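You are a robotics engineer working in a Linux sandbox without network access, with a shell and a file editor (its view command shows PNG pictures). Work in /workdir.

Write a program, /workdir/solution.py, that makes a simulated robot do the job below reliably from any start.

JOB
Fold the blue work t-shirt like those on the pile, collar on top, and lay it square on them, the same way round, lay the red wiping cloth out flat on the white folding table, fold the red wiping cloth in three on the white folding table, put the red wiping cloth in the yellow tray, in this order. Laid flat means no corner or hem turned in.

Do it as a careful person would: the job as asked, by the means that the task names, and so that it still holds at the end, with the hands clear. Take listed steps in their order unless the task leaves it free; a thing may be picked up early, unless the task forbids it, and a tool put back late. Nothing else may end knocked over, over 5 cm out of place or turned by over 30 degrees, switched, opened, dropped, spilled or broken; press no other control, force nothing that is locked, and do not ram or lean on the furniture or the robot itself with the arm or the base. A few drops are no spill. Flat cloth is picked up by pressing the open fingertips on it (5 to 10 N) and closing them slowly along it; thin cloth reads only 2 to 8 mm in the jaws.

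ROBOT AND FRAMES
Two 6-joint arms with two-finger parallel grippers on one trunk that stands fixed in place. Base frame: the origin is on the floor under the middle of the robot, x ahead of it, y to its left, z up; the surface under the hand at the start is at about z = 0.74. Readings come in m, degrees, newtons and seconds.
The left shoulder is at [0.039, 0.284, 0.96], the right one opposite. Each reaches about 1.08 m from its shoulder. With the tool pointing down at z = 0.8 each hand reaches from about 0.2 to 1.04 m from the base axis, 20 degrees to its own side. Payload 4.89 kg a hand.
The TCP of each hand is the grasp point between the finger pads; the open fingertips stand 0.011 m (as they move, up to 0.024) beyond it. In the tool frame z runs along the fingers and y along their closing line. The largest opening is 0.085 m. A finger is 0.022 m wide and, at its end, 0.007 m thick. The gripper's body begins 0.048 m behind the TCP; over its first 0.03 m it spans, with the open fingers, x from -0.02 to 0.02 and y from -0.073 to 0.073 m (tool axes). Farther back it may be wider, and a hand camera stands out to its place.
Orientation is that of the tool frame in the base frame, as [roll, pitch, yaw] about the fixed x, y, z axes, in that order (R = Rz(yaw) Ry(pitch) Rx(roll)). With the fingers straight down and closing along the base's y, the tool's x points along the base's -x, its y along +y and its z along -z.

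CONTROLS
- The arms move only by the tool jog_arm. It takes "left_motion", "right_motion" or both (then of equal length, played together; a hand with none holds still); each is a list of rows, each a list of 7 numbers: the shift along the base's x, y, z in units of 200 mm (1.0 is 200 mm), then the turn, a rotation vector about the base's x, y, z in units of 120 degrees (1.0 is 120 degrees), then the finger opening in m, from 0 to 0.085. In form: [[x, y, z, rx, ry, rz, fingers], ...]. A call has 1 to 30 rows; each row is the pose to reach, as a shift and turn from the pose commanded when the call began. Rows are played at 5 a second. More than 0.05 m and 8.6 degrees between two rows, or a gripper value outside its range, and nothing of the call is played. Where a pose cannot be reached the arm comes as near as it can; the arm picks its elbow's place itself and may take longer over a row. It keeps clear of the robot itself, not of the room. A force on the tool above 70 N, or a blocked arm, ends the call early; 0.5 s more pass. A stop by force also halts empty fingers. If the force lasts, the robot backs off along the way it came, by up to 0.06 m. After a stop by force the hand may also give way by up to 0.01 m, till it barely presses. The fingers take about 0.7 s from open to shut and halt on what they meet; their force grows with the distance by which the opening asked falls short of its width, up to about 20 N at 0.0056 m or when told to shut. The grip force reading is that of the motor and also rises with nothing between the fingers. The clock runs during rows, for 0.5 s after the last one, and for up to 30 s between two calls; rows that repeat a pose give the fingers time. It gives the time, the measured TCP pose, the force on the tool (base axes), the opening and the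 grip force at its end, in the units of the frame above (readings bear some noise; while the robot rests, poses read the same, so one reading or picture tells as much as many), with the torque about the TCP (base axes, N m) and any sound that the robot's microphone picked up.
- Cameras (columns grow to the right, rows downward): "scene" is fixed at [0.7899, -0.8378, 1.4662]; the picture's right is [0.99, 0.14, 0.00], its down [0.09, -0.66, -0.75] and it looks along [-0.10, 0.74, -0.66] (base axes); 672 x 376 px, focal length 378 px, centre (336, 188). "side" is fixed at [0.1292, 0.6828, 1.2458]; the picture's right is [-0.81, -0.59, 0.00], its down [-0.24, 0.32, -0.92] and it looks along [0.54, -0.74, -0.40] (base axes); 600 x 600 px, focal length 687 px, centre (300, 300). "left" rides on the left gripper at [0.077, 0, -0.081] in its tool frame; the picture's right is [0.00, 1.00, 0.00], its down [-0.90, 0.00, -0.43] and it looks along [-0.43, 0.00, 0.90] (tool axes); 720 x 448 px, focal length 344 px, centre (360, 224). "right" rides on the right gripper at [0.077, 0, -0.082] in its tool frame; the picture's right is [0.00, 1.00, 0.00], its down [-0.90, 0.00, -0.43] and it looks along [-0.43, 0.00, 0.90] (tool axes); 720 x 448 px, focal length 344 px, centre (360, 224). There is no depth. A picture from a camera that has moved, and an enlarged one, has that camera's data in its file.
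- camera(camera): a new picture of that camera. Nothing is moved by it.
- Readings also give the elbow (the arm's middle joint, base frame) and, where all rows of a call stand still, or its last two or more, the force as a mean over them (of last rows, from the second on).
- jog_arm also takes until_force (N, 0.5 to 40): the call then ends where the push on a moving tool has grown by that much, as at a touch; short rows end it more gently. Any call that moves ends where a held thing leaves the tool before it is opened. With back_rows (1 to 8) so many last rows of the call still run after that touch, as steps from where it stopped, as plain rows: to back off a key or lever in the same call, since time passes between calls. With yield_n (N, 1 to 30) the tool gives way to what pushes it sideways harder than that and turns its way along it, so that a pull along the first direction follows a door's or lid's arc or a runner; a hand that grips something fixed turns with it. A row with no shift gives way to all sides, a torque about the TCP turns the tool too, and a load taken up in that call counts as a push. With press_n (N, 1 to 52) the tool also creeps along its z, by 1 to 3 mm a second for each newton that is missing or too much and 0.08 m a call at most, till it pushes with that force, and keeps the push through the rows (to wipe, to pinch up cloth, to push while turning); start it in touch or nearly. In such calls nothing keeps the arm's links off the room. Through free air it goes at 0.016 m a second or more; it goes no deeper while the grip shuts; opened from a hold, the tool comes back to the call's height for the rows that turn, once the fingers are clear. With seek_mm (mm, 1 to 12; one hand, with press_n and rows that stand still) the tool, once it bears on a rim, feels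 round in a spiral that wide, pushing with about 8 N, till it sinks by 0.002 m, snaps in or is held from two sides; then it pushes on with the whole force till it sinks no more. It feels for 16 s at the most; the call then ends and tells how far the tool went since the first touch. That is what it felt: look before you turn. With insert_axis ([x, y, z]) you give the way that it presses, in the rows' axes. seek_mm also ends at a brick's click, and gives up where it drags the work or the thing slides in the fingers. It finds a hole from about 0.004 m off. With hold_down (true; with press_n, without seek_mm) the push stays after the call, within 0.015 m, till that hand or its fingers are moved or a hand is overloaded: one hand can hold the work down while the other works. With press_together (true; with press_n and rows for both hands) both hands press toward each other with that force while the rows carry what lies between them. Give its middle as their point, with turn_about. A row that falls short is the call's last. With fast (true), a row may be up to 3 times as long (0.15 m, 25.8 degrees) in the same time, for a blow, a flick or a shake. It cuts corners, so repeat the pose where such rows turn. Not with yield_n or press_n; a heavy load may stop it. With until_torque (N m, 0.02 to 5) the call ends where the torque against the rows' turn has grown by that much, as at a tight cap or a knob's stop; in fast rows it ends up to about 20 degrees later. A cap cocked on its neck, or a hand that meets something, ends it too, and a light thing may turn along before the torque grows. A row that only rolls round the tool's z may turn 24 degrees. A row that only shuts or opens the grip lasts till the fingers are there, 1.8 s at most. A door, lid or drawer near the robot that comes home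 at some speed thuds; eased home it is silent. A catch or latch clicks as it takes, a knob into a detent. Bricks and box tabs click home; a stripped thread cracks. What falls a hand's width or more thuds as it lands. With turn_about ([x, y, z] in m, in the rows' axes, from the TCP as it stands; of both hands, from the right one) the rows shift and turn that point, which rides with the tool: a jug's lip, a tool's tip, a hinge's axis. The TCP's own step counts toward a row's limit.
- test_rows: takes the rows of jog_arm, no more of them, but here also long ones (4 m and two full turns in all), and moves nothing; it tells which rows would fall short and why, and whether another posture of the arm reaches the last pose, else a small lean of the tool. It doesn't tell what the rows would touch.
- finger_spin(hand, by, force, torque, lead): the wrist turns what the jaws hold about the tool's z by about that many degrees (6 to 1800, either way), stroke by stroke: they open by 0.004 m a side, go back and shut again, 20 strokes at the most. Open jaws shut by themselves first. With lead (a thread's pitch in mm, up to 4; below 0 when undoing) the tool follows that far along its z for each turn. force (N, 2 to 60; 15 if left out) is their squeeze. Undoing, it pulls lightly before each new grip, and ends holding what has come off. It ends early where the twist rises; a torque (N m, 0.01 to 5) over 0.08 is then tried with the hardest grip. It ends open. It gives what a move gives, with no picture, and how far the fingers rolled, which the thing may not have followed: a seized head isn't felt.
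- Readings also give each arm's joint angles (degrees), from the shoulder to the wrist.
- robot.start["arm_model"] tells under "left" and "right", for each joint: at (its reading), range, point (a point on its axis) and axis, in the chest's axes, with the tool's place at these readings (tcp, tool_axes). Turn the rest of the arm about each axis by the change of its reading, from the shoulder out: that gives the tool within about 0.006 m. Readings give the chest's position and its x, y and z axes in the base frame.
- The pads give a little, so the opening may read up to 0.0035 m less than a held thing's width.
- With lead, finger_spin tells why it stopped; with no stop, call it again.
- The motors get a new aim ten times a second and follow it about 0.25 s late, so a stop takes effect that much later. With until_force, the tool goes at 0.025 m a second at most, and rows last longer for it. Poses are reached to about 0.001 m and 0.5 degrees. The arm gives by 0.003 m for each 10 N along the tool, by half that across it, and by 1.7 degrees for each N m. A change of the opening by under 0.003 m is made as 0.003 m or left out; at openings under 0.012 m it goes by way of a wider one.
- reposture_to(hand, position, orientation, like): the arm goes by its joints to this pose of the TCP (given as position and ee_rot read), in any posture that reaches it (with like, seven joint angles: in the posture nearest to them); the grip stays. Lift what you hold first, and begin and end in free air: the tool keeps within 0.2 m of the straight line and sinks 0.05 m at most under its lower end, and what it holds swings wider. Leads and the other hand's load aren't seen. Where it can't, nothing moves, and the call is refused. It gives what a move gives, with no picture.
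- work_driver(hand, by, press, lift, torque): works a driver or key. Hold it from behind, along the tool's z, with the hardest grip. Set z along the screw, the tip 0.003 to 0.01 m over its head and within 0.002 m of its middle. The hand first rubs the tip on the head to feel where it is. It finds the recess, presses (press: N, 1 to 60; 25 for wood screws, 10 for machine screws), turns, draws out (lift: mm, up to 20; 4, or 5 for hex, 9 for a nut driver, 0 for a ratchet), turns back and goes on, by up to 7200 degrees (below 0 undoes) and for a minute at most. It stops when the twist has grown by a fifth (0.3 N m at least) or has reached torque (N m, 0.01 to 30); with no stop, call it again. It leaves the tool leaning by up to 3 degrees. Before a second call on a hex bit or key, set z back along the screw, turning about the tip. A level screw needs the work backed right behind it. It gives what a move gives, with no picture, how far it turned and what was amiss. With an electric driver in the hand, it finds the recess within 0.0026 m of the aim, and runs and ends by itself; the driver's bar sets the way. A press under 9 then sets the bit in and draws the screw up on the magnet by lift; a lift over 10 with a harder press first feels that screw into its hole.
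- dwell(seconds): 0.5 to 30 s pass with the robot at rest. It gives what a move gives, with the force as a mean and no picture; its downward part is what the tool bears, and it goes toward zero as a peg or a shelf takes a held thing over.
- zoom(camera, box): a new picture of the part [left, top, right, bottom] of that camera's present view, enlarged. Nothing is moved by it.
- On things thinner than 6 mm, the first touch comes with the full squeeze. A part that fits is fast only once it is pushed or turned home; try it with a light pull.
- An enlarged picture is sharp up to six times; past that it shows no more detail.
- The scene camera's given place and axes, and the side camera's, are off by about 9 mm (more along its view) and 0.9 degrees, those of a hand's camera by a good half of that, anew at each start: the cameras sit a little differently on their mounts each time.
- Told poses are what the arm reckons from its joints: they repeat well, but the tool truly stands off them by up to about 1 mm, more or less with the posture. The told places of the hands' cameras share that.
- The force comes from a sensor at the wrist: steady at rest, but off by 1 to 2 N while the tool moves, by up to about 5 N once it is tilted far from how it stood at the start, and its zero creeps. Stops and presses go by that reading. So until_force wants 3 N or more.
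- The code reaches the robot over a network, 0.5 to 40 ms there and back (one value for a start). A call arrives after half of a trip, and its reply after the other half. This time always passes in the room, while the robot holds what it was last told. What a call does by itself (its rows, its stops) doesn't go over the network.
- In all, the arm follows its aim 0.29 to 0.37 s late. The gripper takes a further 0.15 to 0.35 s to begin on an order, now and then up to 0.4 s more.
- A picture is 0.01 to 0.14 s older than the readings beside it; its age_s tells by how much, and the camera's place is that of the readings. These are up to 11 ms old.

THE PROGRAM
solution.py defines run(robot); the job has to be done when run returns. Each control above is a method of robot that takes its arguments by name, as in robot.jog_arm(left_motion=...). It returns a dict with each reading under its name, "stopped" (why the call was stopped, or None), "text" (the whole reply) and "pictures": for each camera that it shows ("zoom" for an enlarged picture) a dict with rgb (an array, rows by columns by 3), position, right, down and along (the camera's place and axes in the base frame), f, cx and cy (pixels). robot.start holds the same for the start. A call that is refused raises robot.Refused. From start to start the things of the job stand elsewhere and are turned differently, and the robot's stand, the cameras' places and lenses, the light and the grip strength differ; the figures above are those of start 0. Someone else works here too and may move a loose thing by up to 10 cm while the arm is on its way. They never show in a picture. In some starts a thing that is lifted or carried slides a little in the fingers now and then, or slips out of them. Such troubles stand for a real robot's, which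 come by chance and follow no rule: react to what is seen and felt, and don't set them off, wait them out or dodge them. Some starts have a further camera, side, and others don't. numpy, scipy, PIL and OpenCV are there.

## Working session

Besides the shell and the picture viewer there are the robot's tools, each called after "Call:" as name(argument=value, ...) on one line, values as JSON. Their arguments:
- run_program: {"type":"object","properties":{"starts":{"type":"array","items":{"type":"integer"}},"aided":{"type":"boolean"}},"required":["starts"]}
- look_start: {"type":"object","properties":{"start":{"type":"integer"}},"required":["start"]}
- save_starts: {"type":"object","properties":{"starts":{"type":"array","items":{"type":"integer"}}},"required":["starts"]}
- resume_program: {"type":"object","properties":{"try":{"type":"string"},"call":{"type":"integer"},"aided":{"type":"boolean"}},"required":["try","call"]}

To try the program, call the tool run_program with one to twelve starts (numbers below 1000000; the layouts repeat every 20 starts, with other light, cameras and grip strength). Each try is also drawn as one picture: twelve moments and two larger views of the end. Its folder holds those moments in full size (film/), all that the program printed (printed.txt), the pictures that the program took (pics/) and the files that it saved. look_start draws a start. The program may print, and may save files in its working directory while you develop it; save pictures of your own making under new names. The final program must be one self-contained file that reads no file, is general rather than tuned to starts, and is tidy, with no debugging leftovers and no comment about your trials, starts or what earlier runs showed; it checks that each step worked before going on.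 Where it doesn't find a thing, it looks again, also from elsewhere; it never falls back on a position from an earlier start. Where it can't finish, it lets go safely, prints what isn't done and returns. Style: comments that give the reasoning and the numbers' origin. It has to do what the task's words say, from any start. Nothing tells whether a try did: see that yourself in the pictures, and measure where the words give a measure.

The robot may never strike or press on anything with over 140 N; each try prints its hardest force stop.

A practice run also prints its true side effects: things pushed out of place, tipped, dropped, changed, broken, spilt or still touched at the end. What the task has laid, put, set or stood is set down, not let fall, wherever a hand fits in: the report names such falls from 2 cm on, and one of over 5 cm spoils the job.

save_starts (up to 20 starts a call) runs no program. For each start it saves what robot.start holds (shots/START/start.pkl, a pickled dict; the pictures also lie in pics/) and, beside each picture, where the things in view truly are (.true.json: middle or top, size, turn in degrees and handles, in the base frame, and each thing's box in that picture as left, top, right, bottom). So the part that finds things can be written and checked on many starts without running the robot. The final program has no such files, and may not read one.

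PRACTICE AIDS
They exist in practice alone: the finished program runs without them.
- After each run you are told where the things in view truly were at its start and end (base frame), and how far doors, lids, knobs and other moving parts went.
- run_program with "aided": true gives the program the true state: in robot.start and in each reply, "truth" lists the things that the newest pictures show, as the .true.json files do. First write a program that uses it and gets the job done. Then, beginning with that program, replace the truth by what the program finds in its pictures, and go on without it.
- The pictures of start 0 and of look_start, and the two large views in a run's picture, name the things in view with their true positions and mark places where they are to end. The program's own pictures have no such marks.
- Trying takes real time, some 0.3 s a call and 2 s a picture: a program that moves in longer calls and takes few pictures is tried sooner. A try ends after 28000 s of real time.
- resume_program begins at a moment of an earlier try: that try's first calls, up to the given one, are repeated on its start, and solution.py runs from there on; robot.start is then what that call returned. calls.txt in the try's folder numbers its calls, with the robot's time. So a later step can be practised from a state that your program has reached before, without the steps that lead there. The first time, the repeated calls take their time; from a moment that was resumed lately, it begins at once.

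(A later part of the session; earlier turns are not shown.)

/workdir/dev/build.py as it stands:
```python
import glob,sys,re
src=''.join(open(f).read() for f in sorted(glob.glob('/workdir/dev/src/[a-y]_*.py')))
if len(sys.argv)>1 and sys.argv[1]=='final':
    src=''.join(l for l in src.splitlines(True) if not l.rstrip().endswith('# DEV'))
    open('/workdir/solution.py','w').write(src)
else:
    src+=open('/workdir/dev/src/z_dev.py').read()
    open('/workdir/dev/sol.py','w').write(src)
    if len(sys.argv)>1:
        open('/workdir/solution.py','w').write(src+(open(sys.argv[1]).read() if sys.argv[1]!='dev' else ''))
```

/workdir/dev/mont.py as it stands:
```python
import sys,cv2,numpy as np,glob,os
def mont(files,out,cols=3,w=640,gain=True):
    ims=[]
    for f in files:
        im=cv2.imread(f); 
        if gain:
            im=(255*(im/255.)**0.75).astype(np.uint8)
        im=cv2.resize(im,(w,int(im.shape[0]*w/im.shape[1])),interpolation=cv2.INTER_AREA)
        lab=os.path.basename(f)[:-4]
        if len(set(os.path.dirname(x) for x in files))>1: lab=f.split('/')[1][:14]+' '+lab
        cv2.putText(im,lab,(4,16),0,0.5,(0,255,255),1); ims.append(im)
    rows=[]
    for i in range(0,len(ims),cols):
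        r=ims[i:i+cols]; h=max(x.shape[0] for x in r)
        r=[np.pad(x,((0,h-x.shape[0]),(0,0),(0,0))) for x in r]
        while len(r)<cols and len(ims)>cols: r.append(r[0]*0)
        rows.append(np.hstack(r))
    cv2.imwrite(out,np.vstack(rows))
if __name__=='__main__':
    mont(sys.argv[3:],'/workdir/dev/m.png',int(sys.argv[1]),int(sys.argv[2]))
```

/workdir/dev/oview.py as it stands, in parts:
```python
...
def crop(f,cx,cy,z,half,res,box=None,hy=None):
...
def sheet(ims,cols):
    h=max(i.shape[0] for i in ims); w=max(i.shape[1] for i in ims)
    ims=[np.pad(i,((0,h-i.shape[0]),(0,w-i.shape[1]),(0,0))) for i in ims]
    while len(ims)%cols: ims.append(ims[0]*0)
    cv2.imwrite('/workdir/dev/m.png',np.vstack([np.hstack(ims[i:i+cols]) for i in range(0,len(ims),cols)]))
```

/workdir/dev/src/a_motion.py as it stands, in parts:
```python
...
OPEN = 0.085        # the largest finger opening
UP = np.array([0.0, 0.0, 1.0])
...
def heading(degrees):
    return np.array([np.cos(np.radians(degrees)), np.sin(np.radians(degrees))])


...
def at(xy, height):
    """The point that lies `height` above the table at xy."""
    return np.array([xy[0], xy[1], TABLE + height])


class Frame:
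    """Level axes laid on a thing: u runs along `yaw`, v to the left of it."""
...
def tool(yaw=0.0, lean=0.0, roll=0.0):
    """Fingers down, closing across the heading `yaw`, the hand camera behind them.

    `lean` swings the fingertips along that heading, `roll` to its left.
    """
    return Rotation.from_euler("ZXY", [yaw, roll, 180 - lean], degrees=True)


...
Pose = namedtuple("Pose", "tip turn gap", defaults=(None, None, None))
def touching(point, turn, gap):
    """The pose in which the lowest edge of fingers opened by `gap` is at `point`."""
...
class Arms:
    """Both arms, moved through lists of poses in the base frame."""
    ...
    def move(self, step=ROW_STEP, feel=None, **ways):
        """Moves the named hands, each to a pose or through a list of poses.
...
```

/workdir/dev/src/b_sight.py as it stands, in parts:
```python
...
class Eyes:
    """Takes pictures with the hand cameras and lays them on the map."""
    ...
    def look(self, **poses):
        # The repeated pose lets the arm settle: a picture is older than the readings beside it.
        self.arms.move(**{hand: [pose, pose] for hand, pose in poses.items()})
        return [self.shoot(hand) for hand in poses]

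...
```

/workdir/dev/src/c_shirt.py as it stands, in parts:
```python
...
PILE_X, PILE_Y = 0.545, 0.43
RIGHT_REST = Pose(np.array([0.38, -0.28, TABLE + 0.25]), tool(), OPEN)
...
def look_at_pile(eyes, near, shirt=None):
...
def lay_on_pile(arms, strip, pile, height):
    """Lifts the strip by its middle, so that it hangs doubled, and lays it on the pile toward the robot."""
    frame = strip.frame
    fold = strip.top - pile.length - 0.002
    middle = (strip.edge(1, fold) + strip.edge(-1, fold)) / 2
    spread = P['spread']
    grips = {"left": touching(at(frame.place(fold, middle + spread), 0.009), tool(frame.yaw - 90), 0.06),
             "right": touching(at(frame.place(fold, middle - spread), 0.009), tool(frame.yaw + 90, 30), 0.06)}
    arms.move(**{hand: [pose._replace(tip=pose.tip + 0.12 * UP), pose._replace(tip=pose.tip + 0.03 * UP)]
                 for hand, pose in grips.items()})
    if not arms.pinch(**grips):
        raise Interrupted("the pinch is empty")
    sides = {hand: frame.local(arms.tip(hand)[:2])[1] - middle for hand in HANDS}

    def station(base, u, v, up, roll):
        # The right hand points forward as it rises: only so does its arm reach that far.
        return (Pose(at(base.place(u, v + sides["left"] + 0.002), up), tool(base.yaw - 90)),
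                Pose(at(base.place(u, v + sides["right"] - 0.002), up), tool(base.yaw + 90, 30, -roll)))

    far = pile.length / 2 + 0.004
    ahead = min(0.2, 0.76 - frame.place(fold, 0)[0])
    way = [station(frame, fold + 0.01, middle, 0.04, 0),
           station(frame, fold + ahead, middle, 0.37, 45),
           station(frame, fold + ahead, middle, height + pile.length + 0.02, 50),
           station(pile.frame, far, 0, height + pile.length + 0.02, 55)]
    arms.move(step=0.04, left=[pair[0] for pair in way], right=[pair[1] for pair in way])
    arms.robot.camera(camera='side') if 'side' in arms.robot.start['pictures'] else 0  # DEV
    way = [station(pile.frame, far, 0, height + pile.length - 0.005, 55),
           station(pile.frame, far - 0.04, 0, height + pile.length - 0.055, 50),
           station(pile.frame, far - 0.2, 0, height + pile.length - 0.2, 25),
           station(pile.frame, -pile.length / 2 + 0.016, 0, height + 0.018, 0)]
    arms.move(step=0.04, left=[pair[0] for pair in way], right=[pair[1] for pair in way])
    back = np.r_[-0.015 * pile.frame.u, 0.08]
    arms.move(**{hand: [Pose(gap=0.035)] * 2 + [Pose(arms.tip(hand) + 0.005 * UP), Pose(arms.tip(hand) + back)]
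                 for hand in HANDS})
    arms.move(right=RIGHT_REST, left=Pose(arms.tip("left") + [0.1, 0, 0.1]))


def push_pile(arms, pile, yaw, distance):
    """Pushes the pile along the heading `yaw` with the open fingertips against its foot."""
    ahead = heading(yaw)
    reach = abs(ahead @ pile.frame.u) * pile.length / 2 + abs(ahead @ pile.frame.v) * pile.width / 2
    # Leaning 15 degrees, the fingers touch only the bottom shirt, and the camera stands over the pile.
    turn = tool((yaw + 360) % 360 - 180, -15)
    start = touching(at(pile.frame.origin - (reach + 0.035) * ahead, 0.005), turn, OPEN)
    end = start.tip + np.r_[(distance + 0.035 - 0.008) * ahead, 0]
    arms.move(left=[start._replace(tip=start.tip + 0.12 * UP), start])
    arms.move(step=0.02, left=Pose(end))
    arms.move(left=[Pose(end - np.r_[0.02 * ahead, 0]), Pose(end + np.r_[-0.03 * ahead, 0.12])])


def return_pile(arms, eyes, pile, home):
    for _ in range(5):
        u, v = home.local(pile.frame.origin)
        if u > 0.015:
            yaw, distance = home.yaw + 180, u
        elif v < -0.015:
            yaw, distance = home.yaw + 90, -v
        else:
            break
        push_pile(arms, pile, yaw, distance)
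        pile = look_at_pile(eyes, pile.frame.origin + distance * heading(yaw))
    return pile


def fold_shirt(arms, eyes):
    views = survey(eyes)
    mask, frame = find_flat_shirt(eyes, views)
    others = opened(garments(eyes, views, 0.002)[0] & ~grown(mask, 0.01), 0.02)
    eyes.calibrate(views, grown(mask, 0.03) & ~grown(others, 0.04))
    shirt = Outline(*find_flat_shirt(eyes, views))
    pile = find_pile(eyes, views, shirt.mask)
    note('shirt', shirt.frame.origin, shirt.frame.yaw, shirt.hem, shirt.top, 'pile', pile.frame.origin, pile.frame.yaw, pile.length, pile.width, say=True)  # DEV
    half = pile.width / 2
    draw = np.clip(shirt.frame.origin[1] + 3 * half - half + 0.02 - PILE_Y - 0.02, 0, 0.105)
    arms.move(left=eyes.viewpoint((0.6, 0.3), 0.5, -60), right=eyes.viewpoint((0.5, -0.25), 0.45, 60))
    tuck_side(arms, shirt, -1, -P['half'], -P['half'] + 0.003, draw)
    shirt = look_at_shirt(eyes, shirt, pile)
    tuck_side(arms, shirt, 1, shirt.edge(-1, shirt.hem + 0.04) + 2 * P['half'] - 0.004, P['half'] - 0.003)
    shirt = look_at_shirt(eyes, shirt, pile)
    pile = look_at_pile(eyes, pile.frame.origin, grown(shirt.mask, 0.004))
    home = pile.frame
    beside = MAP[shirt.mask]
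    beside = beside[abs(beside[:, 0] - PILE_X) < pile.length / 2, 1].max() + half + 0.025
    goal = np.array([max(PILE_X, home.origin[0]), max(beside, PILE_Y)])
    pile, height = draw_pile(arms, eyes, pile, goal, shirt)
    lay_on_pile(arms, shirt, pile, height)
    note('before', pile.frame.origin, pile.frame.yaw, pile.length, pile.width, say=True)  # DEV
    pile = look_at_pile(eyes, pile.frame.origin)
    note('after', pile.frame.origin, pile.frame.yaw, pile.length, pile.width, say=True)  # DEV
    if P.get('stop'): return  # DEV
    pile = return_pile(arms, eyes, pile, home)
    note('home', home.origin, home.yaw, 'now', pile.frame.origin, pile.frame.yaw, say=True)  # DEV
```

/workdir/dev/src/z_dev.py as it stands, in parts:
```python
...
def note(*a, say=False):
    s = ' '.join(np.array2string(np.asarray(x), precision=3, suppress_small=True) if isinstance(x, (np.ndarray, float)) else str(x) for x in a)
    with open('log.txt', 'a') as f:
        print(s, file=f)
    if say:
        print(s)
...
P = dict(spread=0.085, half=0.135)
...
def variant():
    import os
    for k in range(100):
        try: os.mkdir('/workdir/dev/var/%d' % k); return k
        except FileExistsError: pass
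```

View /workdir/dev/m.png

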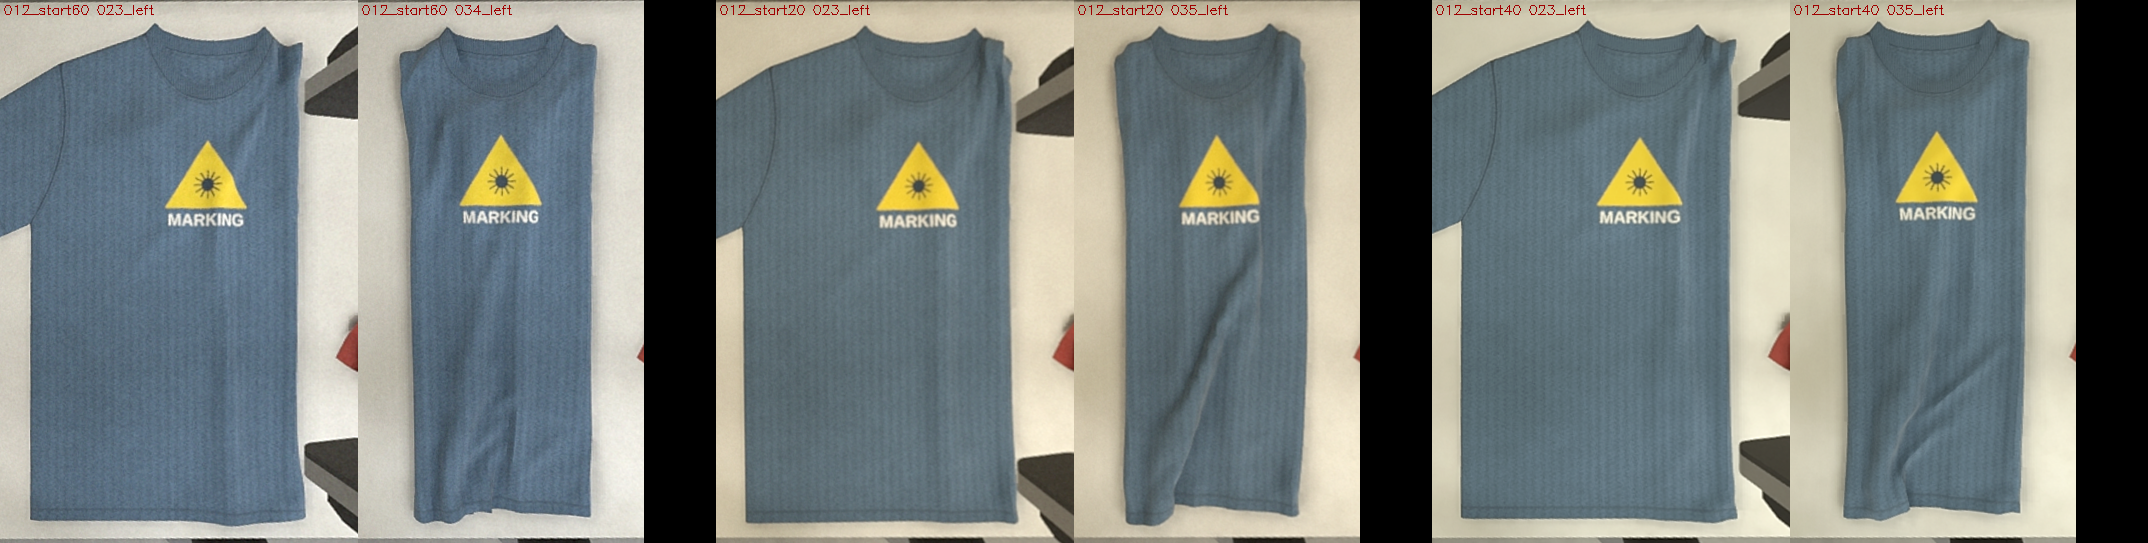

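```bash
cd /workdir; python3 - <<'EOF'
p='dev/src/c_shirt.py'; s=open(p).read()
s=s.replace("draw = np.clip(shirt.frame.origin[1] + 3 * half - half + 0.02 - PILE_Y - 0.02, 0, 0.105)","draw = np.clip(shirt.frame.origin[1] + 2 * half + 0.01 - PILE_Y, 0.03, 0.105)")
s=s.replace("P['half'] - 0.003)","P['half'] - 0.008, 0.03)").replace("-P['half'] + 0.003, draw","-P['half'] + 0.005, draw")
s=s.replace("far = pile.length / 2 + 0.004","far = pile.length / 2 + 0.012")
s=s.replace("-pile.length / 2 + 0.016, 0, height + 0.018","-pile.length / 2 + 0.022, 0, height + 0.022")
s=s.replace("tool(frame.yaw - 90), 0.06)","tool(frame.yaw - 90, P['ll']), 0.06)").replace("tool(base.yaw - 90))","tool(base.yaw - 90, P['ll']))")
a=s.index("def push_pile"); b=s.index("def fold_shirt")
s=s[:a]+'''def push_pile(arms, pile, yaw, distance):
    """Pushes the pile along the heading `yaw` with the open fingertips against its foot."""
    ahead = heading(yaw)
    reach = abs(ahead @ pile.frame.u) * pile.length / 2 + abs(ahead @ pile.frame.v) * pile.width / 2
    # Leaning 15 degrees, the fingers touch only the bottom shirt, and the camera stands over the pile.
    turn = tool(yaw % 360 - 180, -15)
    start = touching(at(pile.frame.origin - (reach + 0.045) * ahead, 0.005), turn, OPEN)
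    end = start.tip + np.r_[(distance + 0.045 - 0.011) * ahead, 0]   # 0.011: half a finger's width
    arms.move(left=[start._replace(tip=start.tip + 0.12 * UP), start])
    arms.move(step=0.02, left=Pose(end))
    arms.move(left=[Pose(end - np.r_[0.025 * ahead, 0]), Pose(end + np.r_[-0.04 * ahead, 0.12])])


def return_pile(arms, eyes, pile, stack, home):
    """Pushes the pile back to the frame `home`; `stack` is its outline with the new shirt on it."""
    for _ in range(3):
        start = pile.frame.origin
        for yaw in (home.yaw + 180, home.yaw + 90):
            distance = (home.origin - pile.frame.origin) @ heading(yaw)
            if distance > 0.015:
                push_pile(arms, pile, yaw, distance)
                pile = pile._replace(frame=Frame(pile.frame.origin + distance * heading(yaw), home.yaw))
        before, stack = stack, look_at_pile(eyes, pile.frame.origin)
        pile = pile._replace(frame=Frame(start + stack.frame.origin - before.frame.origin, home.yaw))
        if np.linalg.norm(pile.frame.origin - home.origin) < 0.025:
            break
    return pile


'''+s[b:]
s=s.replace('''    pile = look_at_pile(eyes, pile.frame.origin)
    note('after', pile.frame.origin, pile.frame.yaw, pile.length, pile.width, say=True)  # DEV''','''    stack = look_at_pile(eyes, pile.frame.origin)
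    note('after', stack.frame.origin, stack.frame.yaw, stack.length, stack.width, say=True)  # DEV
    eyes.look(right=Pose(at(pile.frame.origin + [-0.02, -0.33], 0.11), tool(90, 45), OPEN))  # DEV
    arms.move(right=RIGHT_REST)  # DEV''')
s=s.replace("return_pile(arms, eyes, pile, home)\n    note","return_pile(arms, eyes, pile, stack, home)\n    note")
open(p,'w').write(s)
EOF
cat > dev/e1.py <<'EOF'
def run(robot):
    P.update([dict(spread=0.052,half=0.138,ll=15),dict(spread=0.065,half=0.138,ll=0),dict(spread=0.058,half=0.138,ll=0)][variant()]); print(P)
    arms = Arms(robot); eyes = Eyes(arms)
    try:
        fold_shirt(arms, eyes)
    except Exception:
        import traceback; print(traceback.format_exc()[-900:])
    note('errors', repr({h: list(map(float, e.round(5))) for h, e in eyes.error.items()}))
EOF
rm -rf dev/var/*; python3 dev/build.py dev/e1.py
```

```text
(no output)
```

Call:
run_program(starts=[2,9,14], aided=true)

```text
start 2: the program ran to its end; ended at 133 s after 55 calls; force stops 0; side effects: none; picture: runs/013_start2/film.png
truly, at the start (base frame, m): blue work t-shirt middle [0.618, 0.16, 0.742], its own corners (two of the hem, then the upper outer ends) [[0.251, 0.409, 0.742], [0.251, -0.089, 0.742], [0.801, -0.202, 0.741], [0.8, 0.522, 0.741]], the middle of its top edge [0.931, 0.16, 0.742], 100% lying open; red wiping cloth middle [0.482, -0.21, 0.757], its own corners [[0.422, -0.155, 0.741], [0.376, -0.246, 0.741], [0.614, -0.257, 0.773], [0.478, -0.1, 0.741]], 33% lying open; white folding table top [0.605, 0.163, 0.74], turned 90.0 degrees; wiper tray top [0.755, -0.345, 0.744], turned -90.0 degrees; yellow tray middle [0.755, -0.345, 0.755], turned -90.0 degrees; green lead middle [0.471, -0.61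, 0.743]
truly, at the end (base frame, m): blue work t-shirt middle [0.414, 0.548, 0.792], its own corners (two of the hem, then the upper outer ends) [[0.558, 0.622, 0.787], [0.566, 0.495, 0.786], [0.486, 0.558, 0.784], [0.5, 0.496, 0.804]], the middle of its top edge [0.599, 0.557, 0.781], 28% lying open; red wiping cloth middle [0.482, -0.21, 0.757], its own corners [[0.422, -0.155, 0.741], [0.376, -0.246, 0.741], [0.614, -0.257, 0.773], [0.478, -0.1, 0.741]], 33% lying open; white folding table top [0.605, 0.163, 0.74], turned 90.0 degrees; wiper tray top [0.755, -0.345, 0.744], turned -90.0 degrees; green plug middle [0.361, -0.578, 0.747], turned 90.0 degrees; green lead middle [0.471, -0.61, 0.743]
{'spread': 0.058, 'half': 0.138, 'll': 0}
shirt [0.722 0.161] 0.25 -0.47 0.225 pile [0.442 0.552] 2.5 0.362 0.291
shirt [0.719 0.13 ] hem -0.469 top 0.222 edges [[-0.147 -0.138 -0.132 -0.135 -0.137 -0.14 ]
 [ 0.241  0.245  0.246  0.279  0.279  0.248]]
shirt [0.719 0.161] hem -0.466 top 0.217 edges [[-0.162 -0.155 -0.142 -0.136 -0.141 -0.145]
 [ 0.128  0.121  0.121  0.122  0.125  0.127]]
before [0.551 0.446] 3.75 0.357 0.286
after [0.553 0.442] 3.25 0.376 0.311
home [0.439 0.555] 2.75 now [0.425 0.552] 2.75

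start 9: the program ran to its end; ended at 137 s after 61 calls; force stops 0; side effects: none; picture: runs/013_start9/film.png
truly, at the start (base frame, m): blue work t-shirt middle [0.568, 0.11, 0.742], its own corners (two of the hem, then the upper outer ends) [[0.201, 0.359, 0.742], [0.201, -0.139, 0.742], [0.75, -0.252, 0.741], [0.75, 0.472, 0.741]], the middle of its top edge [0.882, 0.11, 0.742], 100% lying open; red wiping cloth middle [0.433, -0.26, 0.756], its own corners [[0.372, -0.206, 0.741], [0.326, -0.296, 0.741], [0.564, -0.299, 0.741], [0.429, -0.152, 0.741]], 34% lying open; white folding table top [0.555, 0.112, 0.74], turned 90.0 degrees; wiper tray top [0.762, -0.474, 0.744], turned 5.0 degrees; yellow tray middle [0.762, -0.474, 0.755], turned 5.0 degrees; green lead middle [0.421, -0.66, 0.743]
truly, at the end (base frame, m): blue work t-shirt middle [0.361, 0.53, 0.793], its own corners (two of the hem, then the upper outer ends) [[0.507, 0.579, 0.787], [0.494, 0.508, 0.794], [0.444, 0.546, 0.79], [0.433, 0.463, 0.804]], the middle of its top edge [0.543, 0.543, 0.781], 27% lying open; red wiping cloth middle [0.433, -0.26, 0.756], its own corners [[0.372, -0.206, 0.741], [0.326, -0.296, 0.741], [0.564, -0.299, 0.741], [0.429, -0.152, 0.741]], 34% lying open; white folding table top [0.555, 0.112, 0.74], turned 90.0 degrees; wiper tray top [0.762, -0.474, 0.744], turned 5.0 degrees
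{'spread': 0.052, 'half': 0.138, 'll': 15}
shirt [0.672 0.111] 0. -0.473 0.226 pile [0.391 0.535] 1. 0.367 0.29
shirt [0.671 0.083] hem -0.472 top 0.221 edges [[-0.15  -0.138 -0.134 -0.136 -0.138 -0.14 ]
 [ 0.242  0.244  0.246  0.278  0.28   0.252]]
shirt [0.674 0.114] hem -0.471 top 0.216 edges [[-0.157 -0.149 -0.139 -0.139 -0.141 -0.143]
 [ 0.127  0.123  0.121  0.123  0.123  0.129]]
before [0.524 0.439] 3. 0.36 0.288
after [0.518 0.437] 3.5 0.378 0.294
home [0.387 0.535] 0.75 now [0.38  0.533] 0.75

start 14: the program ran to its end; ended at 116 s after 50 calls; force stops 0; side effects: tee pile was pushed out of place; work tee is still touched; picture: runs/013_start14/film.png
truly, at the start (base frame, m): blue work t-shirt middle [0.718, 0.16, 0.742], its own corners (two of the hem, then the upper outer ends) [[0.351, 0.409, 0.742], [0.351, -0.089, 0.742], [0.901, -0.202, 0.741], [0.9, 0.522, 0.741]], the middle of its top edge [1.031, 0.16, 0.742], 100% lying open; red wiping cloth middle [0.583, -0.209, 0.756], its own corners [[0.522, -0.156, 0.741], [0.476, -0.246, 0.741], [0.714, -0.249, 0.741], [0.579, -0.102, 0.741]], 34% lying open; white folding table top [0.705, 0.163, 0.74], turned 90.0 degrees; wiper tray top [0.883, -0.418, 0.744], turned 87.0 degrees; yellow tray middle [0.883, -0.418, 0.755], turned 87.0 degrees; green lead middle [0.571, -0.61, 0.743]; green plug middle [0.461, -0.578, 0.747], turned 90.0 degrees; folded blue t-shirt middle [0.555, 0.613, 0.769], turned -89.0 degrees
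truly, at the end (base frame, m): blue work t-shirt middle [0.741, 0.479, 1.012], its own corners (two of the hem, then the upper outer ends) [[0.718, 0.558, 0.842], [0.755, 0.437, 0.842], [0.73, 0.454, 0.933], [0.781, 0.43, 0.949]], the middle of its top edge [0.773, 0.485, 0.842], 7% lying open; red wiping cloth middle [0.583, -0.209, 0.756], its own corners [[0.522, -0.156, 0.741], [0.476, -0.246, 0.741], [0.714, -0.249, 0.741], [0.579, -0.102, 0.741]], 34% lying open; white folding table top [0.705, 0.163, 0.74], turned 90.0 degrees; wiper tray top [0.883, -0.418, 0.744], turned 87.0 degrees; folded blue t-shirt middle [0.548, 0.477, 0.769], turned -74.0 degrees
{'spread': 0.065, 'half': 0.138, 'll': 0}
shirt [0.824 0.16 ] 0. -0.473 0.226 pile [0.552 0.612] 1. 0.361 0.291
shirt [0.822 0.129] hem -0.471 top 0.222 edges [[-0.138 -0.138 -0.132 -0.134 -0.134 -0.138]
 [ 0.242  0.244  0.246  0.262  0.262  0.254]]
shirt [0.822 0.158] hem -0.467 top 0.22 edges [[-0.149 -0.147 -0.135 -0.135 -0.133 -0.135]
 [ 0.137  0.129  0.131  0.127  0.125  0.129]]
Traceback (most recent call last):
  File "solution.py", line 643, in run
    fold_shirt(arms, eyes)
    ~~~~~~~~~~^^^^^^^^^^^^
  File "solution.py", line 599, in fold_shirt
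    lay_on_pile(arms, shirt, pile, height)
    ~~~~~~~~~~~^^^^^^^^^^^^^^^^^^^^^^^^^^^
  File "solution.py", line 536, in lay_on_pile
    arms.move(step=0.04, left=[pair[0] for pair in way], right=[pair[1] for pair in way])
    ~~~~~~~~~^^^^^^^^^^^^^^^^^^^^^^^^^^^^^^^^^^^^^^^^^^^^^^^^^^^^^^^^^^^^^^^^^^^^^^^^^^^^
  File "solution.py", line 146, in move
    raise Interrupted("a pose was out of reach")
<run_path>.Interrupted: a pose was out of reach
```

```bash
cd /workdir; cut -c1-260 runs/013_start14/log.txt | grep -v "TRUTH [byr]" | tail -32; grep -h "TRUTH blue" runs/013_start[29]/log.txt | cut -c19-330; python3 - <<'EOF'
import sys,glob; sys.path.insert(0,'/workdir/dev')
from oview import *
ims=[];a=[]
for s,b in [(2,(0.551,0.446,3.75)),(9,(0.524,0.439,3))]:
    fs=sorted(glob.glob(f'runs/013_start{s}/pics/*left.png'))
    ims.append(crop(fs[5],0.6,0.14,0.745,0.42,0.0017,hy=0.25))
    ims.append(crop(fs[-2],b[0],b[1],0.785,0.23,0.0009,(0.365,0.286,b[2]),0.22))
    f=sorted(glob.glob(f'runs/013_start{s}/pics/*right.png'))
    ims.append(cv2.imread(f[-1]))
sheet(ims,3)
EOF
```

```text
 60.1 real  10 rows  8 l [0.883 0.299 0.962] err 0.001 F [0.9, -0.3, -0.8] gap 0.0348 r [0.374 0.12  0.865] err 0.001 F [-0.2, 0.5, 0.6] gap 0.0348   
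 63.8 real   2 rows 15 l [0.698 0.108 1.18 ] err 0.001 F [0.5, -0.3, 0.3] gap 0.0852 r [ 0.38 -0.28  0.99] err 0.000 F [0.2, 0.5, 0.4] gap 0.0852   
shirt [0.822 0.158] hem -0.467 top 0.22 edges [[-0.149 -0.147 -0.135 -0.135 -0.133 -0.135]
 [ 0.137  0.129  0.131  0.127  0.125  0.129]]
 67.2 real   4 rows 12 l [0.552 0.56  1.219] err 0.001 F [0.7, -0.4, 0.4] gap 0.0852   
pile [0.552 0.614] 0.5 0.359 0.286
 70.3 real   3 rows 11 l [0.553 0.629 0.789] err 0.001 F [0.4, -0.2, 0.4] gap 0.0852   
 72.2 real   2 rows  2 l [0.552 0.629 0.765] err 0.026 F [0.4, -0.1, 0.0] gap 0.0852 {'until_force': 5} stopped in row 2 (left hand): the force on the tool changed by as much as was asked; the commanded pose now lies on the row's line, as far along as the tool
height 0.04
 74.9 real   3 rows 10 l [0.552 0.448 0.76 ] err 0.005 F [-0.1, 3.5, 4.9] gap 0.0855 {'press_n': 8}  
 75.8 real   1 rows  1 l [0.551 0.447 0.797] err 0.003 F [-0.3, -0.5, 0.3] gap 0.0852   
 78.8 real   2 rows 11 l [0.552 0.412 1.22 ] err 0.000 F [0.5, -0.4, 0.5] gap 0.0852   
pile [0.542 0.484] 15. 0.358 0.286
 81.9 real   3 rows 11 l [0.542 0.486 0.779] err 0.001 F [1.0, -0.2, 0.4] gap 0.0852   
 83.4 real   1 rows  2 l [0.542 0.486 0.765] err 0.036 F [0.3, -0.2, 0.4] gap 0.0852 {'until_force': 5} stopped in row 1 (left hand): the force on the tool changed by as much as was asked; the commanded pose now lies on the row's line, as far along as the tool
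height 0.04
 84.5 real   1 rows  2 l [0.553 0.461 0.762] err 0.003 F [0.3, 1.6, 2.1] gap 0.0852 {'press_n': 8}  
 85.5 real   1 rows  1 l [0.553 0.461 0.801] err 0.001 F [0.0, -0.5, 0.3] gap 0.0852   
 88.4 real   2 rows 11 l [0.552 0.41  1.22 ] err 0.001 F [0.5, -0.3, 0.2] gap 0.0852   
pile [0.545 0.481] 15. 0.359 0.286
 91.5 real   3 rows 11 l [0.544 0.483 0.779] err 0.001 F [0.1, 0.1, 0.3] gap 0.0852   
 93.0 real   1 rows  2 l [0.544 0.482 0.765] err 0.036 F [0.4, 0.1, 0.2] gap 0.0852 {'until_force': 5} stopped in row 1 (left hand): the force on the tool changed by as much as was asked; the commanded pose now lies on the row's line, as far along as the tool 
height 0.04
 94.1 real   1 rows  2 l [0.552 0.461 0.761] err 0.003 F [0.9, 1.7, 2.2] gap 0.0852 {'press_n': 8}  
 95.0 real   1 rows  1 l [0.552 0.461 0.801] err 0.001 F [0.5, 0.0, 0.4] gap 0.0852   
 98.0 real   2 rows 11 l [0.551 0.412 1.22 ] err 0.000 F [0.8, -0.4, -0.4] gap 0.0852   
pile [0.545 0.477] 15.5 0.359 0.287
102.4 real   4 rows 14 l [0.682 0.222 0.773] err 0.001 F [0.9, -0.9, 0.2] gap 0.0601 r [0.681 0.095 0.779] err 0.001 F [-1.0, 0.3, -1.3] gap 0.0592   
103.5 real   3 rows  2 l [0.681 0.222 0.743] err 0.001 F [0.4, -0.4, 0.6] gap 0.0601 r [0.681 0.095 0.75 ] err 0.001 F [-1.2, 0.0, -1.3] gap 0.0592   
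110.6 real  64 rows  3 l [0.681 0.222 0.744] err 0.001 F [0.9, 0.3, 8.4] gap 0.0068 r [0.681 0.095 0.749] err 0.001 F [-0.4, 0.7, 6.7] gap 0.0072 {'press_n': 7, 'insert_axis': [0, 0, -1]}  
116.3 real  43 rows 22 l [0.716 0.553 1.155] err 0.040 F [2.3, -10.4, -0.7] gap 0.0064 r [0.744 0.405 1.154] err 0.062 F [-3.2, 10.8, -2.2] gap 0.0068   
errors {'left': [0.00451, 0.00104, -0.00371, 0.01534, 0.00241, 0.00288], 'right': [0.00045, -0.00795, -0.00629, 0.00785, 0.01541, -0.00264]}
 centre [0.618, 0.16, 0.742] own_corners [[0.251, 0.409, 0.742], [0.251, -0.089, 0.742], [0.801, -0.202, 0.741], [0.8, 0.522, 0.741]] corners [[0.251, 0.409, 0.742], [0.251, -0.089, 0.742], [0.791, -0.212, 0.742], [0.791, 0.532, 0.742]] neck [0.931, 0.16, 0.742] top_z 0.746 lies_open 1.0
 centre [0.617, 0.174, 0.744] own_corners [[0.247, 0.371, 0.742], [0.255, 0.062, 0.741], [0.804, 0.189, 0.741], [0.797, 0.489, 0.741]] corners [[0.247, 0.371, 0.742], [0.26, -0.015, 0.742], [0.909, -0.007, 0.747], [0.788, 0.499, 0.742]] neck [0.926, 0.128, 0.742] top_z 0.764 lies_open 0.78
 centre [0.618, 0.152, 0.747] own_corners [[0.253, 0.201, 0.742], [0.26, 0.076, 0.741], [0.797, 0.22, 0.741], [0.813, 0.084, 0.745]] corners [[0.258, 0.291, 0.743], [0.264, -0.003, 0.742], [0.903, 0.018, 0.745], [0.914, 0.281, 0.754]] neck [0.924, 0.159, 0.742] top_z 0.77 lies_open 0.51
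 centre [0.54, 0.441, 0.792] own_corners [[0.684, 0.514, 0.787], [0.691, 0.386, 0.786], [0.612, 0.451, 0.784], [0.625, 0.389, 0.805]] corners [[0.381, 0.558, 0.804], [0.396, 0.315, 0.796], [0.711, 0.305, 0.785], [0.712, 0.572, 0.79]] neck [0.725, 0.448, 0.781] top_z 0.826 lies_open 0.28
 centre [0.414, 0.548, 0.792] own_corners [[0.558, 0.622, 0.787], [0.566, 0.495, 0.786], [0.486, 0.558, 0.784], [0.5, 0.496, 0.804]] corners [[0.255, 0.665, 0.804], [0.27, 0.421, 0.795], [0.587, 0.413, 0.786], [0.586, 0.681, 0.789]] neck [0.599, 0.557, 0.781] top_z 0.826 lies_open 0.28
 centre [0.568, 0.11, 0.742] own_corners [[0.201, 0.359, 0.742], [0.201, -0.139, 0.742], [0.75, -0.252, 0.741], [0.75, 0.472, 0.741]] corners [[0.201, 0.359, 0.742], [0.201, -0.139, 0.742], [0.741, -0.262, 0.742], [0.741, 0.482, 0.742]] neck [0.882, 0.11, 0.742] top_z 0.746 lies_open 1.0
 centre [0.566, 0.126, 0.745] own_corners [[0.197, 0.322, 0.742], [0.22, -0.003, 0.742], [0.763, 0.131, 0.741], [0.746, 0.44, 0.741]] corners [[0.197, 0.322, 0.742], [0.217, -0.067, 0.746], [0.86, -0.052, 0.75], [0.736, 0.449, 0.742]] neck [0.874, 0.078, 0.742] top_z 0.765 lies_open 0.78
 centre [0.568, 0.103, 0.747] own_corners [[0.203, 0.151, 0.742], [0.225, 0.019, 0.741], [0.759, 0.151, 0.741], [0.761, 0.043, 0.744]] corners [[0.206, 0.239, 0.749], [0.221, -0.042, 0.749], [0.856, -0.029, 0.743], [0.851, 0.24, 0.741]] neck [0.874, 0.115, 0.742] top_z 0.769 lies_open 0.5
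 centre [0.505, 0.435, 0.794] own_corners [[0.65, 0.486, 0.787], [0.638, 0.415, 0.794], [0.588, 0.452, 0.791], [0.578, 0.369, 0.805]] corners [[0.346, 0.553, 0.814], [0.36, 0.304, 0.797], [0.68, 0.305, 0.788], [0.668, 0.567, 0.791]] neck [0.688, 0.452, 0.781] top_z 0.818 lies_open 0.27
 centre [0.361, 0.53, 0.793] own_corners [[0.507, 0.579, 0.787], [0.494, 0.508, 0.794], [0.444, 0.546, 0.79], [0.433, 0.463, 0.804]] corners [[0.204, 0.651, 0.814], [0.214, 0.401, 0.797], [0.534, 0.397, 0.787], [0.526, 0.66, 0.79]] neck [0.543, 0.543, 0.781] top_z 0.817 lies_open 0.27
```

View /workdir/dev/m.png

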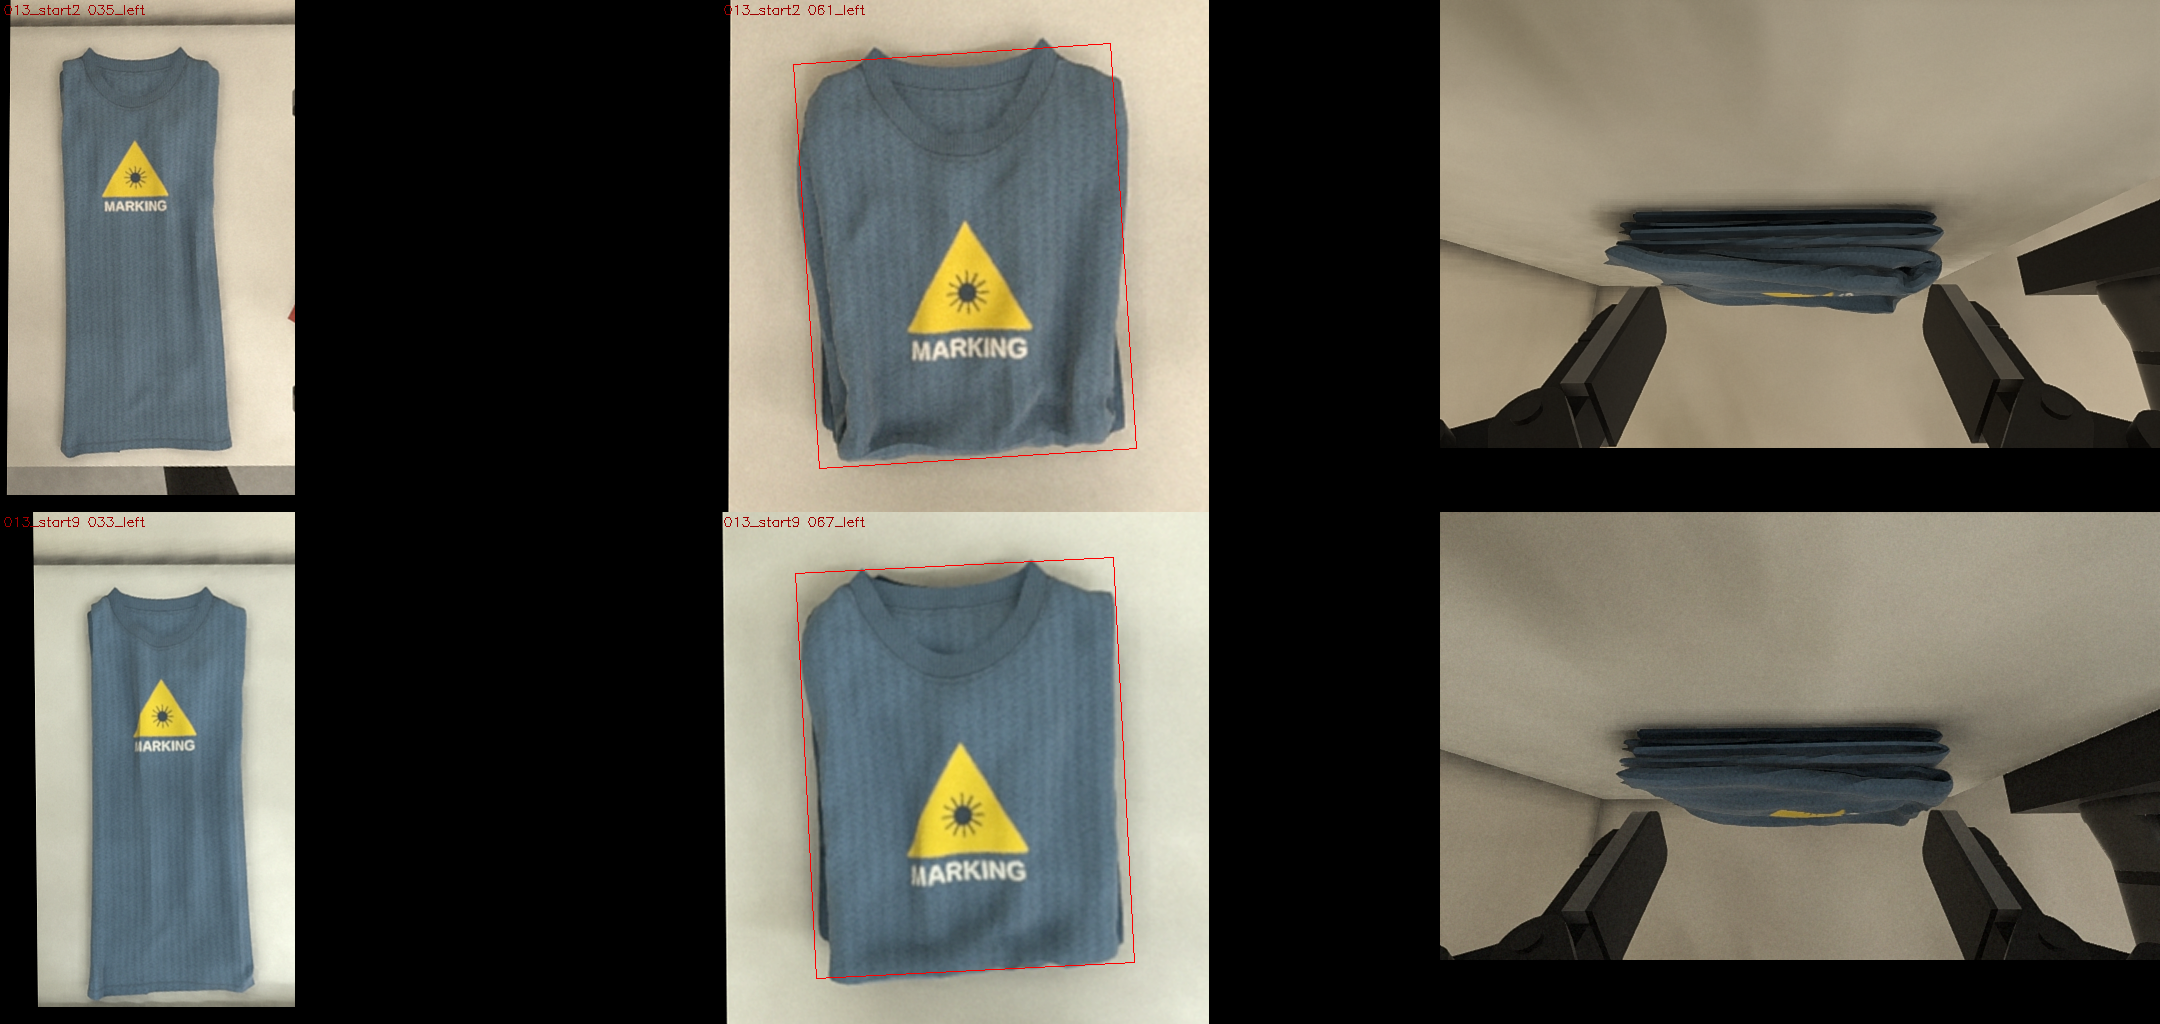

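```bash
cd /workdir; ls runs/013_start14/pics/*.png runs/013_start14/film | tr '\n' ' '; grep "TRUTH folded" runs/013_start14/log.txt | cut -c1-120; grep -h "^pile\|press_n': 8" runs/01[123]_start*/log.txt | cut -c1-110 | head -70; python3 dev/mont.py 3 600 $(ls runs/013_start14/pics/*left.png | tail -4 | head -2) runs/013_start14/film/0[78]*.png runs/013_start14/film/11*.png
```

```text
runs/013_start14/pics/000_left.png runs/013_start14/pics/000_right.png runs/013_start14/pics/000_scene.png runs/013_start14/pics/000_side.png runs/013_start14/pics/002_left.png runs/013_start14/pics/003_right.png runs/013_start14/pics/006_left.png runs/013_start14/pics/007_right.png runs/013_start14/pics/009_left.png runs/013_start14/pics/010_right.png runs/013_start14/pics/023_left.png runs/013_start14/pics/024_right.png runs/013_start14/pics/035_left.png runs/013_start14/pics/036_right.png runs/013_start14/pics/038_left.png runs/013_start14/pics/046_left.png runs/013_start14/pics/054_left.png runs/013_start14/pics/061_left.png  runs/013_start14/film: 00_0s.png 01_14s.png 02_19s.png 03_32s.png 04_44s.png 05_52s.png 06_64s.png 07_70s.png 08_82s.png 09_94s.png 10_102s.png 11_116s.png pile [0.534 0.653] 0. 0.356 0.286
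 76.4 real   3 rows 10 l [0.544 0.471 0.759] err 0.002 F [-1.1, 3.9, 6.9] gap 0.0856 {'press_n': 8}  
pile [0.544 0.471] -0.5 0.356 0.285
 85.3 real   1 rows  2 l [0.545 0.453 0.759] err 0.002 F [0.7, 3.7, 5.9] gap 0.0856 {'press_n': 8}  
pile [0.546 0.453] 0. 0.356 0.286
pile [0.54 0.44] 0. 0.384 0.324
pile [0.54  0.631] 0. 0.384 0.338
pile [0.54 0.63] 0. 0.384 0.34
pile [0.54  0.631] 0. 0.384 0.338
pile [0.54  0.632] 0. 0.384 0.34
pile [0.54  0.632] 0. 0.384 0.34
pile [0.37  0.553] 0.5 0.356 0.284
 75.5 real   3 rows 11 l [0.519 0.448 0.759] err 0.006 F [-2.9, 2.8, 5.6] gap 0.0861 {'press_n': 8}  
pile [0.492 0.459] 1. 0.355 0.274
 84.9 real   1 rows  4 l [0.551 0.427 0.76 ] err 0.003 F [-3.2, 2.1, 5.2] gap 0.0855 {'press_n': 8}  
pile [0.541 0.433] 1.75 0.355 0.278
pile [0.534 0.425] 0. 0.388 0.302
pile [0.36  0.419] 0. 0.388 0.29
pile [0.363 0.54 ] 0. 0.386 0.308
pile [0.499 0.705] 0. 0.358 0.274
 77.8 real   3 rows 10 l [0.536 0.525 0.76 ] err 0.005 F [-0.7, 4.0, 5.6] gap 0.0856 {'press_n': 8}  
pile [0.53  0.552] -0.5 0.358 0.267
 87.0 real   2 rows  5 l [0.547 0.469 0.76 ] err 0.004 F [-0.4, 3.9, 5.1] gap 0.0853 {'press_n': 8}  
pile [0.545 0.483] 0. 0.358 0.274
pile [0.541 0.469] -1. 0.39 0.315
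pile [0.496 0.463] -1. 0.39 0.306
pile [0.492 0.685] 0. 0.391 0.327
pile [0.491 0.683] 0. 0.39 0.326
pile [0.491 0.685] 0. 0.39 0.33
pile [0.491 0.684] 0. 0.39 0.328
pile [0.487 0.648] 2. 0.358 0.285
 73.8 real   3 rows 10 l [0.536 0.472 0.759] err 0.006 F [-1.4, 3.8, 5.6] gap 0.0853 {'press_n': 8}  
pile [0.527 0.499] 7.5 0.358 0.285
 83.4 real   1 rows  4 l [0.547 0.436 0.761] err 0.004 F [-0.3, 2.5, 3.2] gap 0.0856 {'press_n': 8}  
pile [0.543 0.449] 4.75 0.358 0.286
pile [0.533 0.449] 5.5 0.378 0.33
pile [0.489 0.649] 2.5 0.36 0.287
 78.9 real   3 rows 10 l [0.535 0.472 0.759] err 0.002 F [-1.7, 4.6, 8.3] gap 0.0857 {'press_n': 8}  
pile [0.536 0.468] 3.25 0.36 0.287
 88.5 real   2 rows  3 l [0.546 0.432 0.759] err 0.001 F [-1.8, 4.2, 6.6] gap 0.0857 {'press_n': 8}  
pile [0.546 0.431] 3.75 0.36 0.287
pile [0.537 0.424] 4.75 0.373 0.312
pile [0.488 0.648] 2.25 0.359 0.286
 74.1 real   3 rows 11 l [0.536 0.473 0.759] err 0.003 F [-1.8, 4.5, 7.4] gap 0.0857 {'press_n': 8}  
pile [0.536 0.469] 2.5 0.358 0.286
 83.5 real   1 rows  2 l [0.546 0.435 0.759] err 0.002 F [-0.5, 4.6, 6.0] gap 0.0857 {'press_n': 8}  
pile [0.546 0.436] 2.75 0.359 0.287
pile [0.54  0.435] 4.25 0.377 0.34
pile [0.552 0.614] 0.5 0.359 0.286
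 74.9 real   3 rows 10 l [0.552 0.448 0.76 ] err 0.005 F [-0.1, 3.5, 4.9] gap 0.0855 {'press_n': 8}  
pile [0.542 0.484] 15. 0.358 0.286
 84.5 real   1 rows  2 l [0.553 0.461 0.762] err 0.003 F [0.3, 1.6, 2.1] gap 0.0852 {'press_n': 8}  
pile [0.545 0.481] 15. 0.359 0.286
 94.1 real   1 rows  2 l [0.552 0.461 0.761] err 0.003 F [0.9, 1.7, 2.2] gap 0.0852 {'press_n': 8}  
pile [0.545 0.477] 15.5 0.359 0.287
pile [0.439 0.555] 2.75 0.357 0.284
 74.3 real   3 rows  9 l [0.555 0.443 0.759] err 0.002 F [-3.0, 4.1, 7.4] gap 0.0861 {'press_n': 8}  
pile [0.551 0.446] 3.75 0.357 0.286
pile [0.553 0.442] 3.25 0.376 0.311
pile [0.427 0.549] 4.25 0.377 0.312
pile [0.387 0.535] 0.75 0.359 0.286
 66.3 real   3 rows 10 l [0.541 0.433 0.759] err 0.006 F [-2.7, 2.7, 5.6] gap 0.0855 {'press_n': 8}  
pile [0.502 0.455] 2. 0.36 0.288
 75.9 real   1 rows  3 l [0.549 0.428 0.762] err 0.002 F [-1.4, 1.7, 2.5] gap 0.0855 {'press_n': 8}  
pile [0.524 0.439] 3. 0.36 0.288
pile [0.518 0.437] 3.5 0.378 0.294
pile [0.374 0.531] 3.5 0.378 0.294
```

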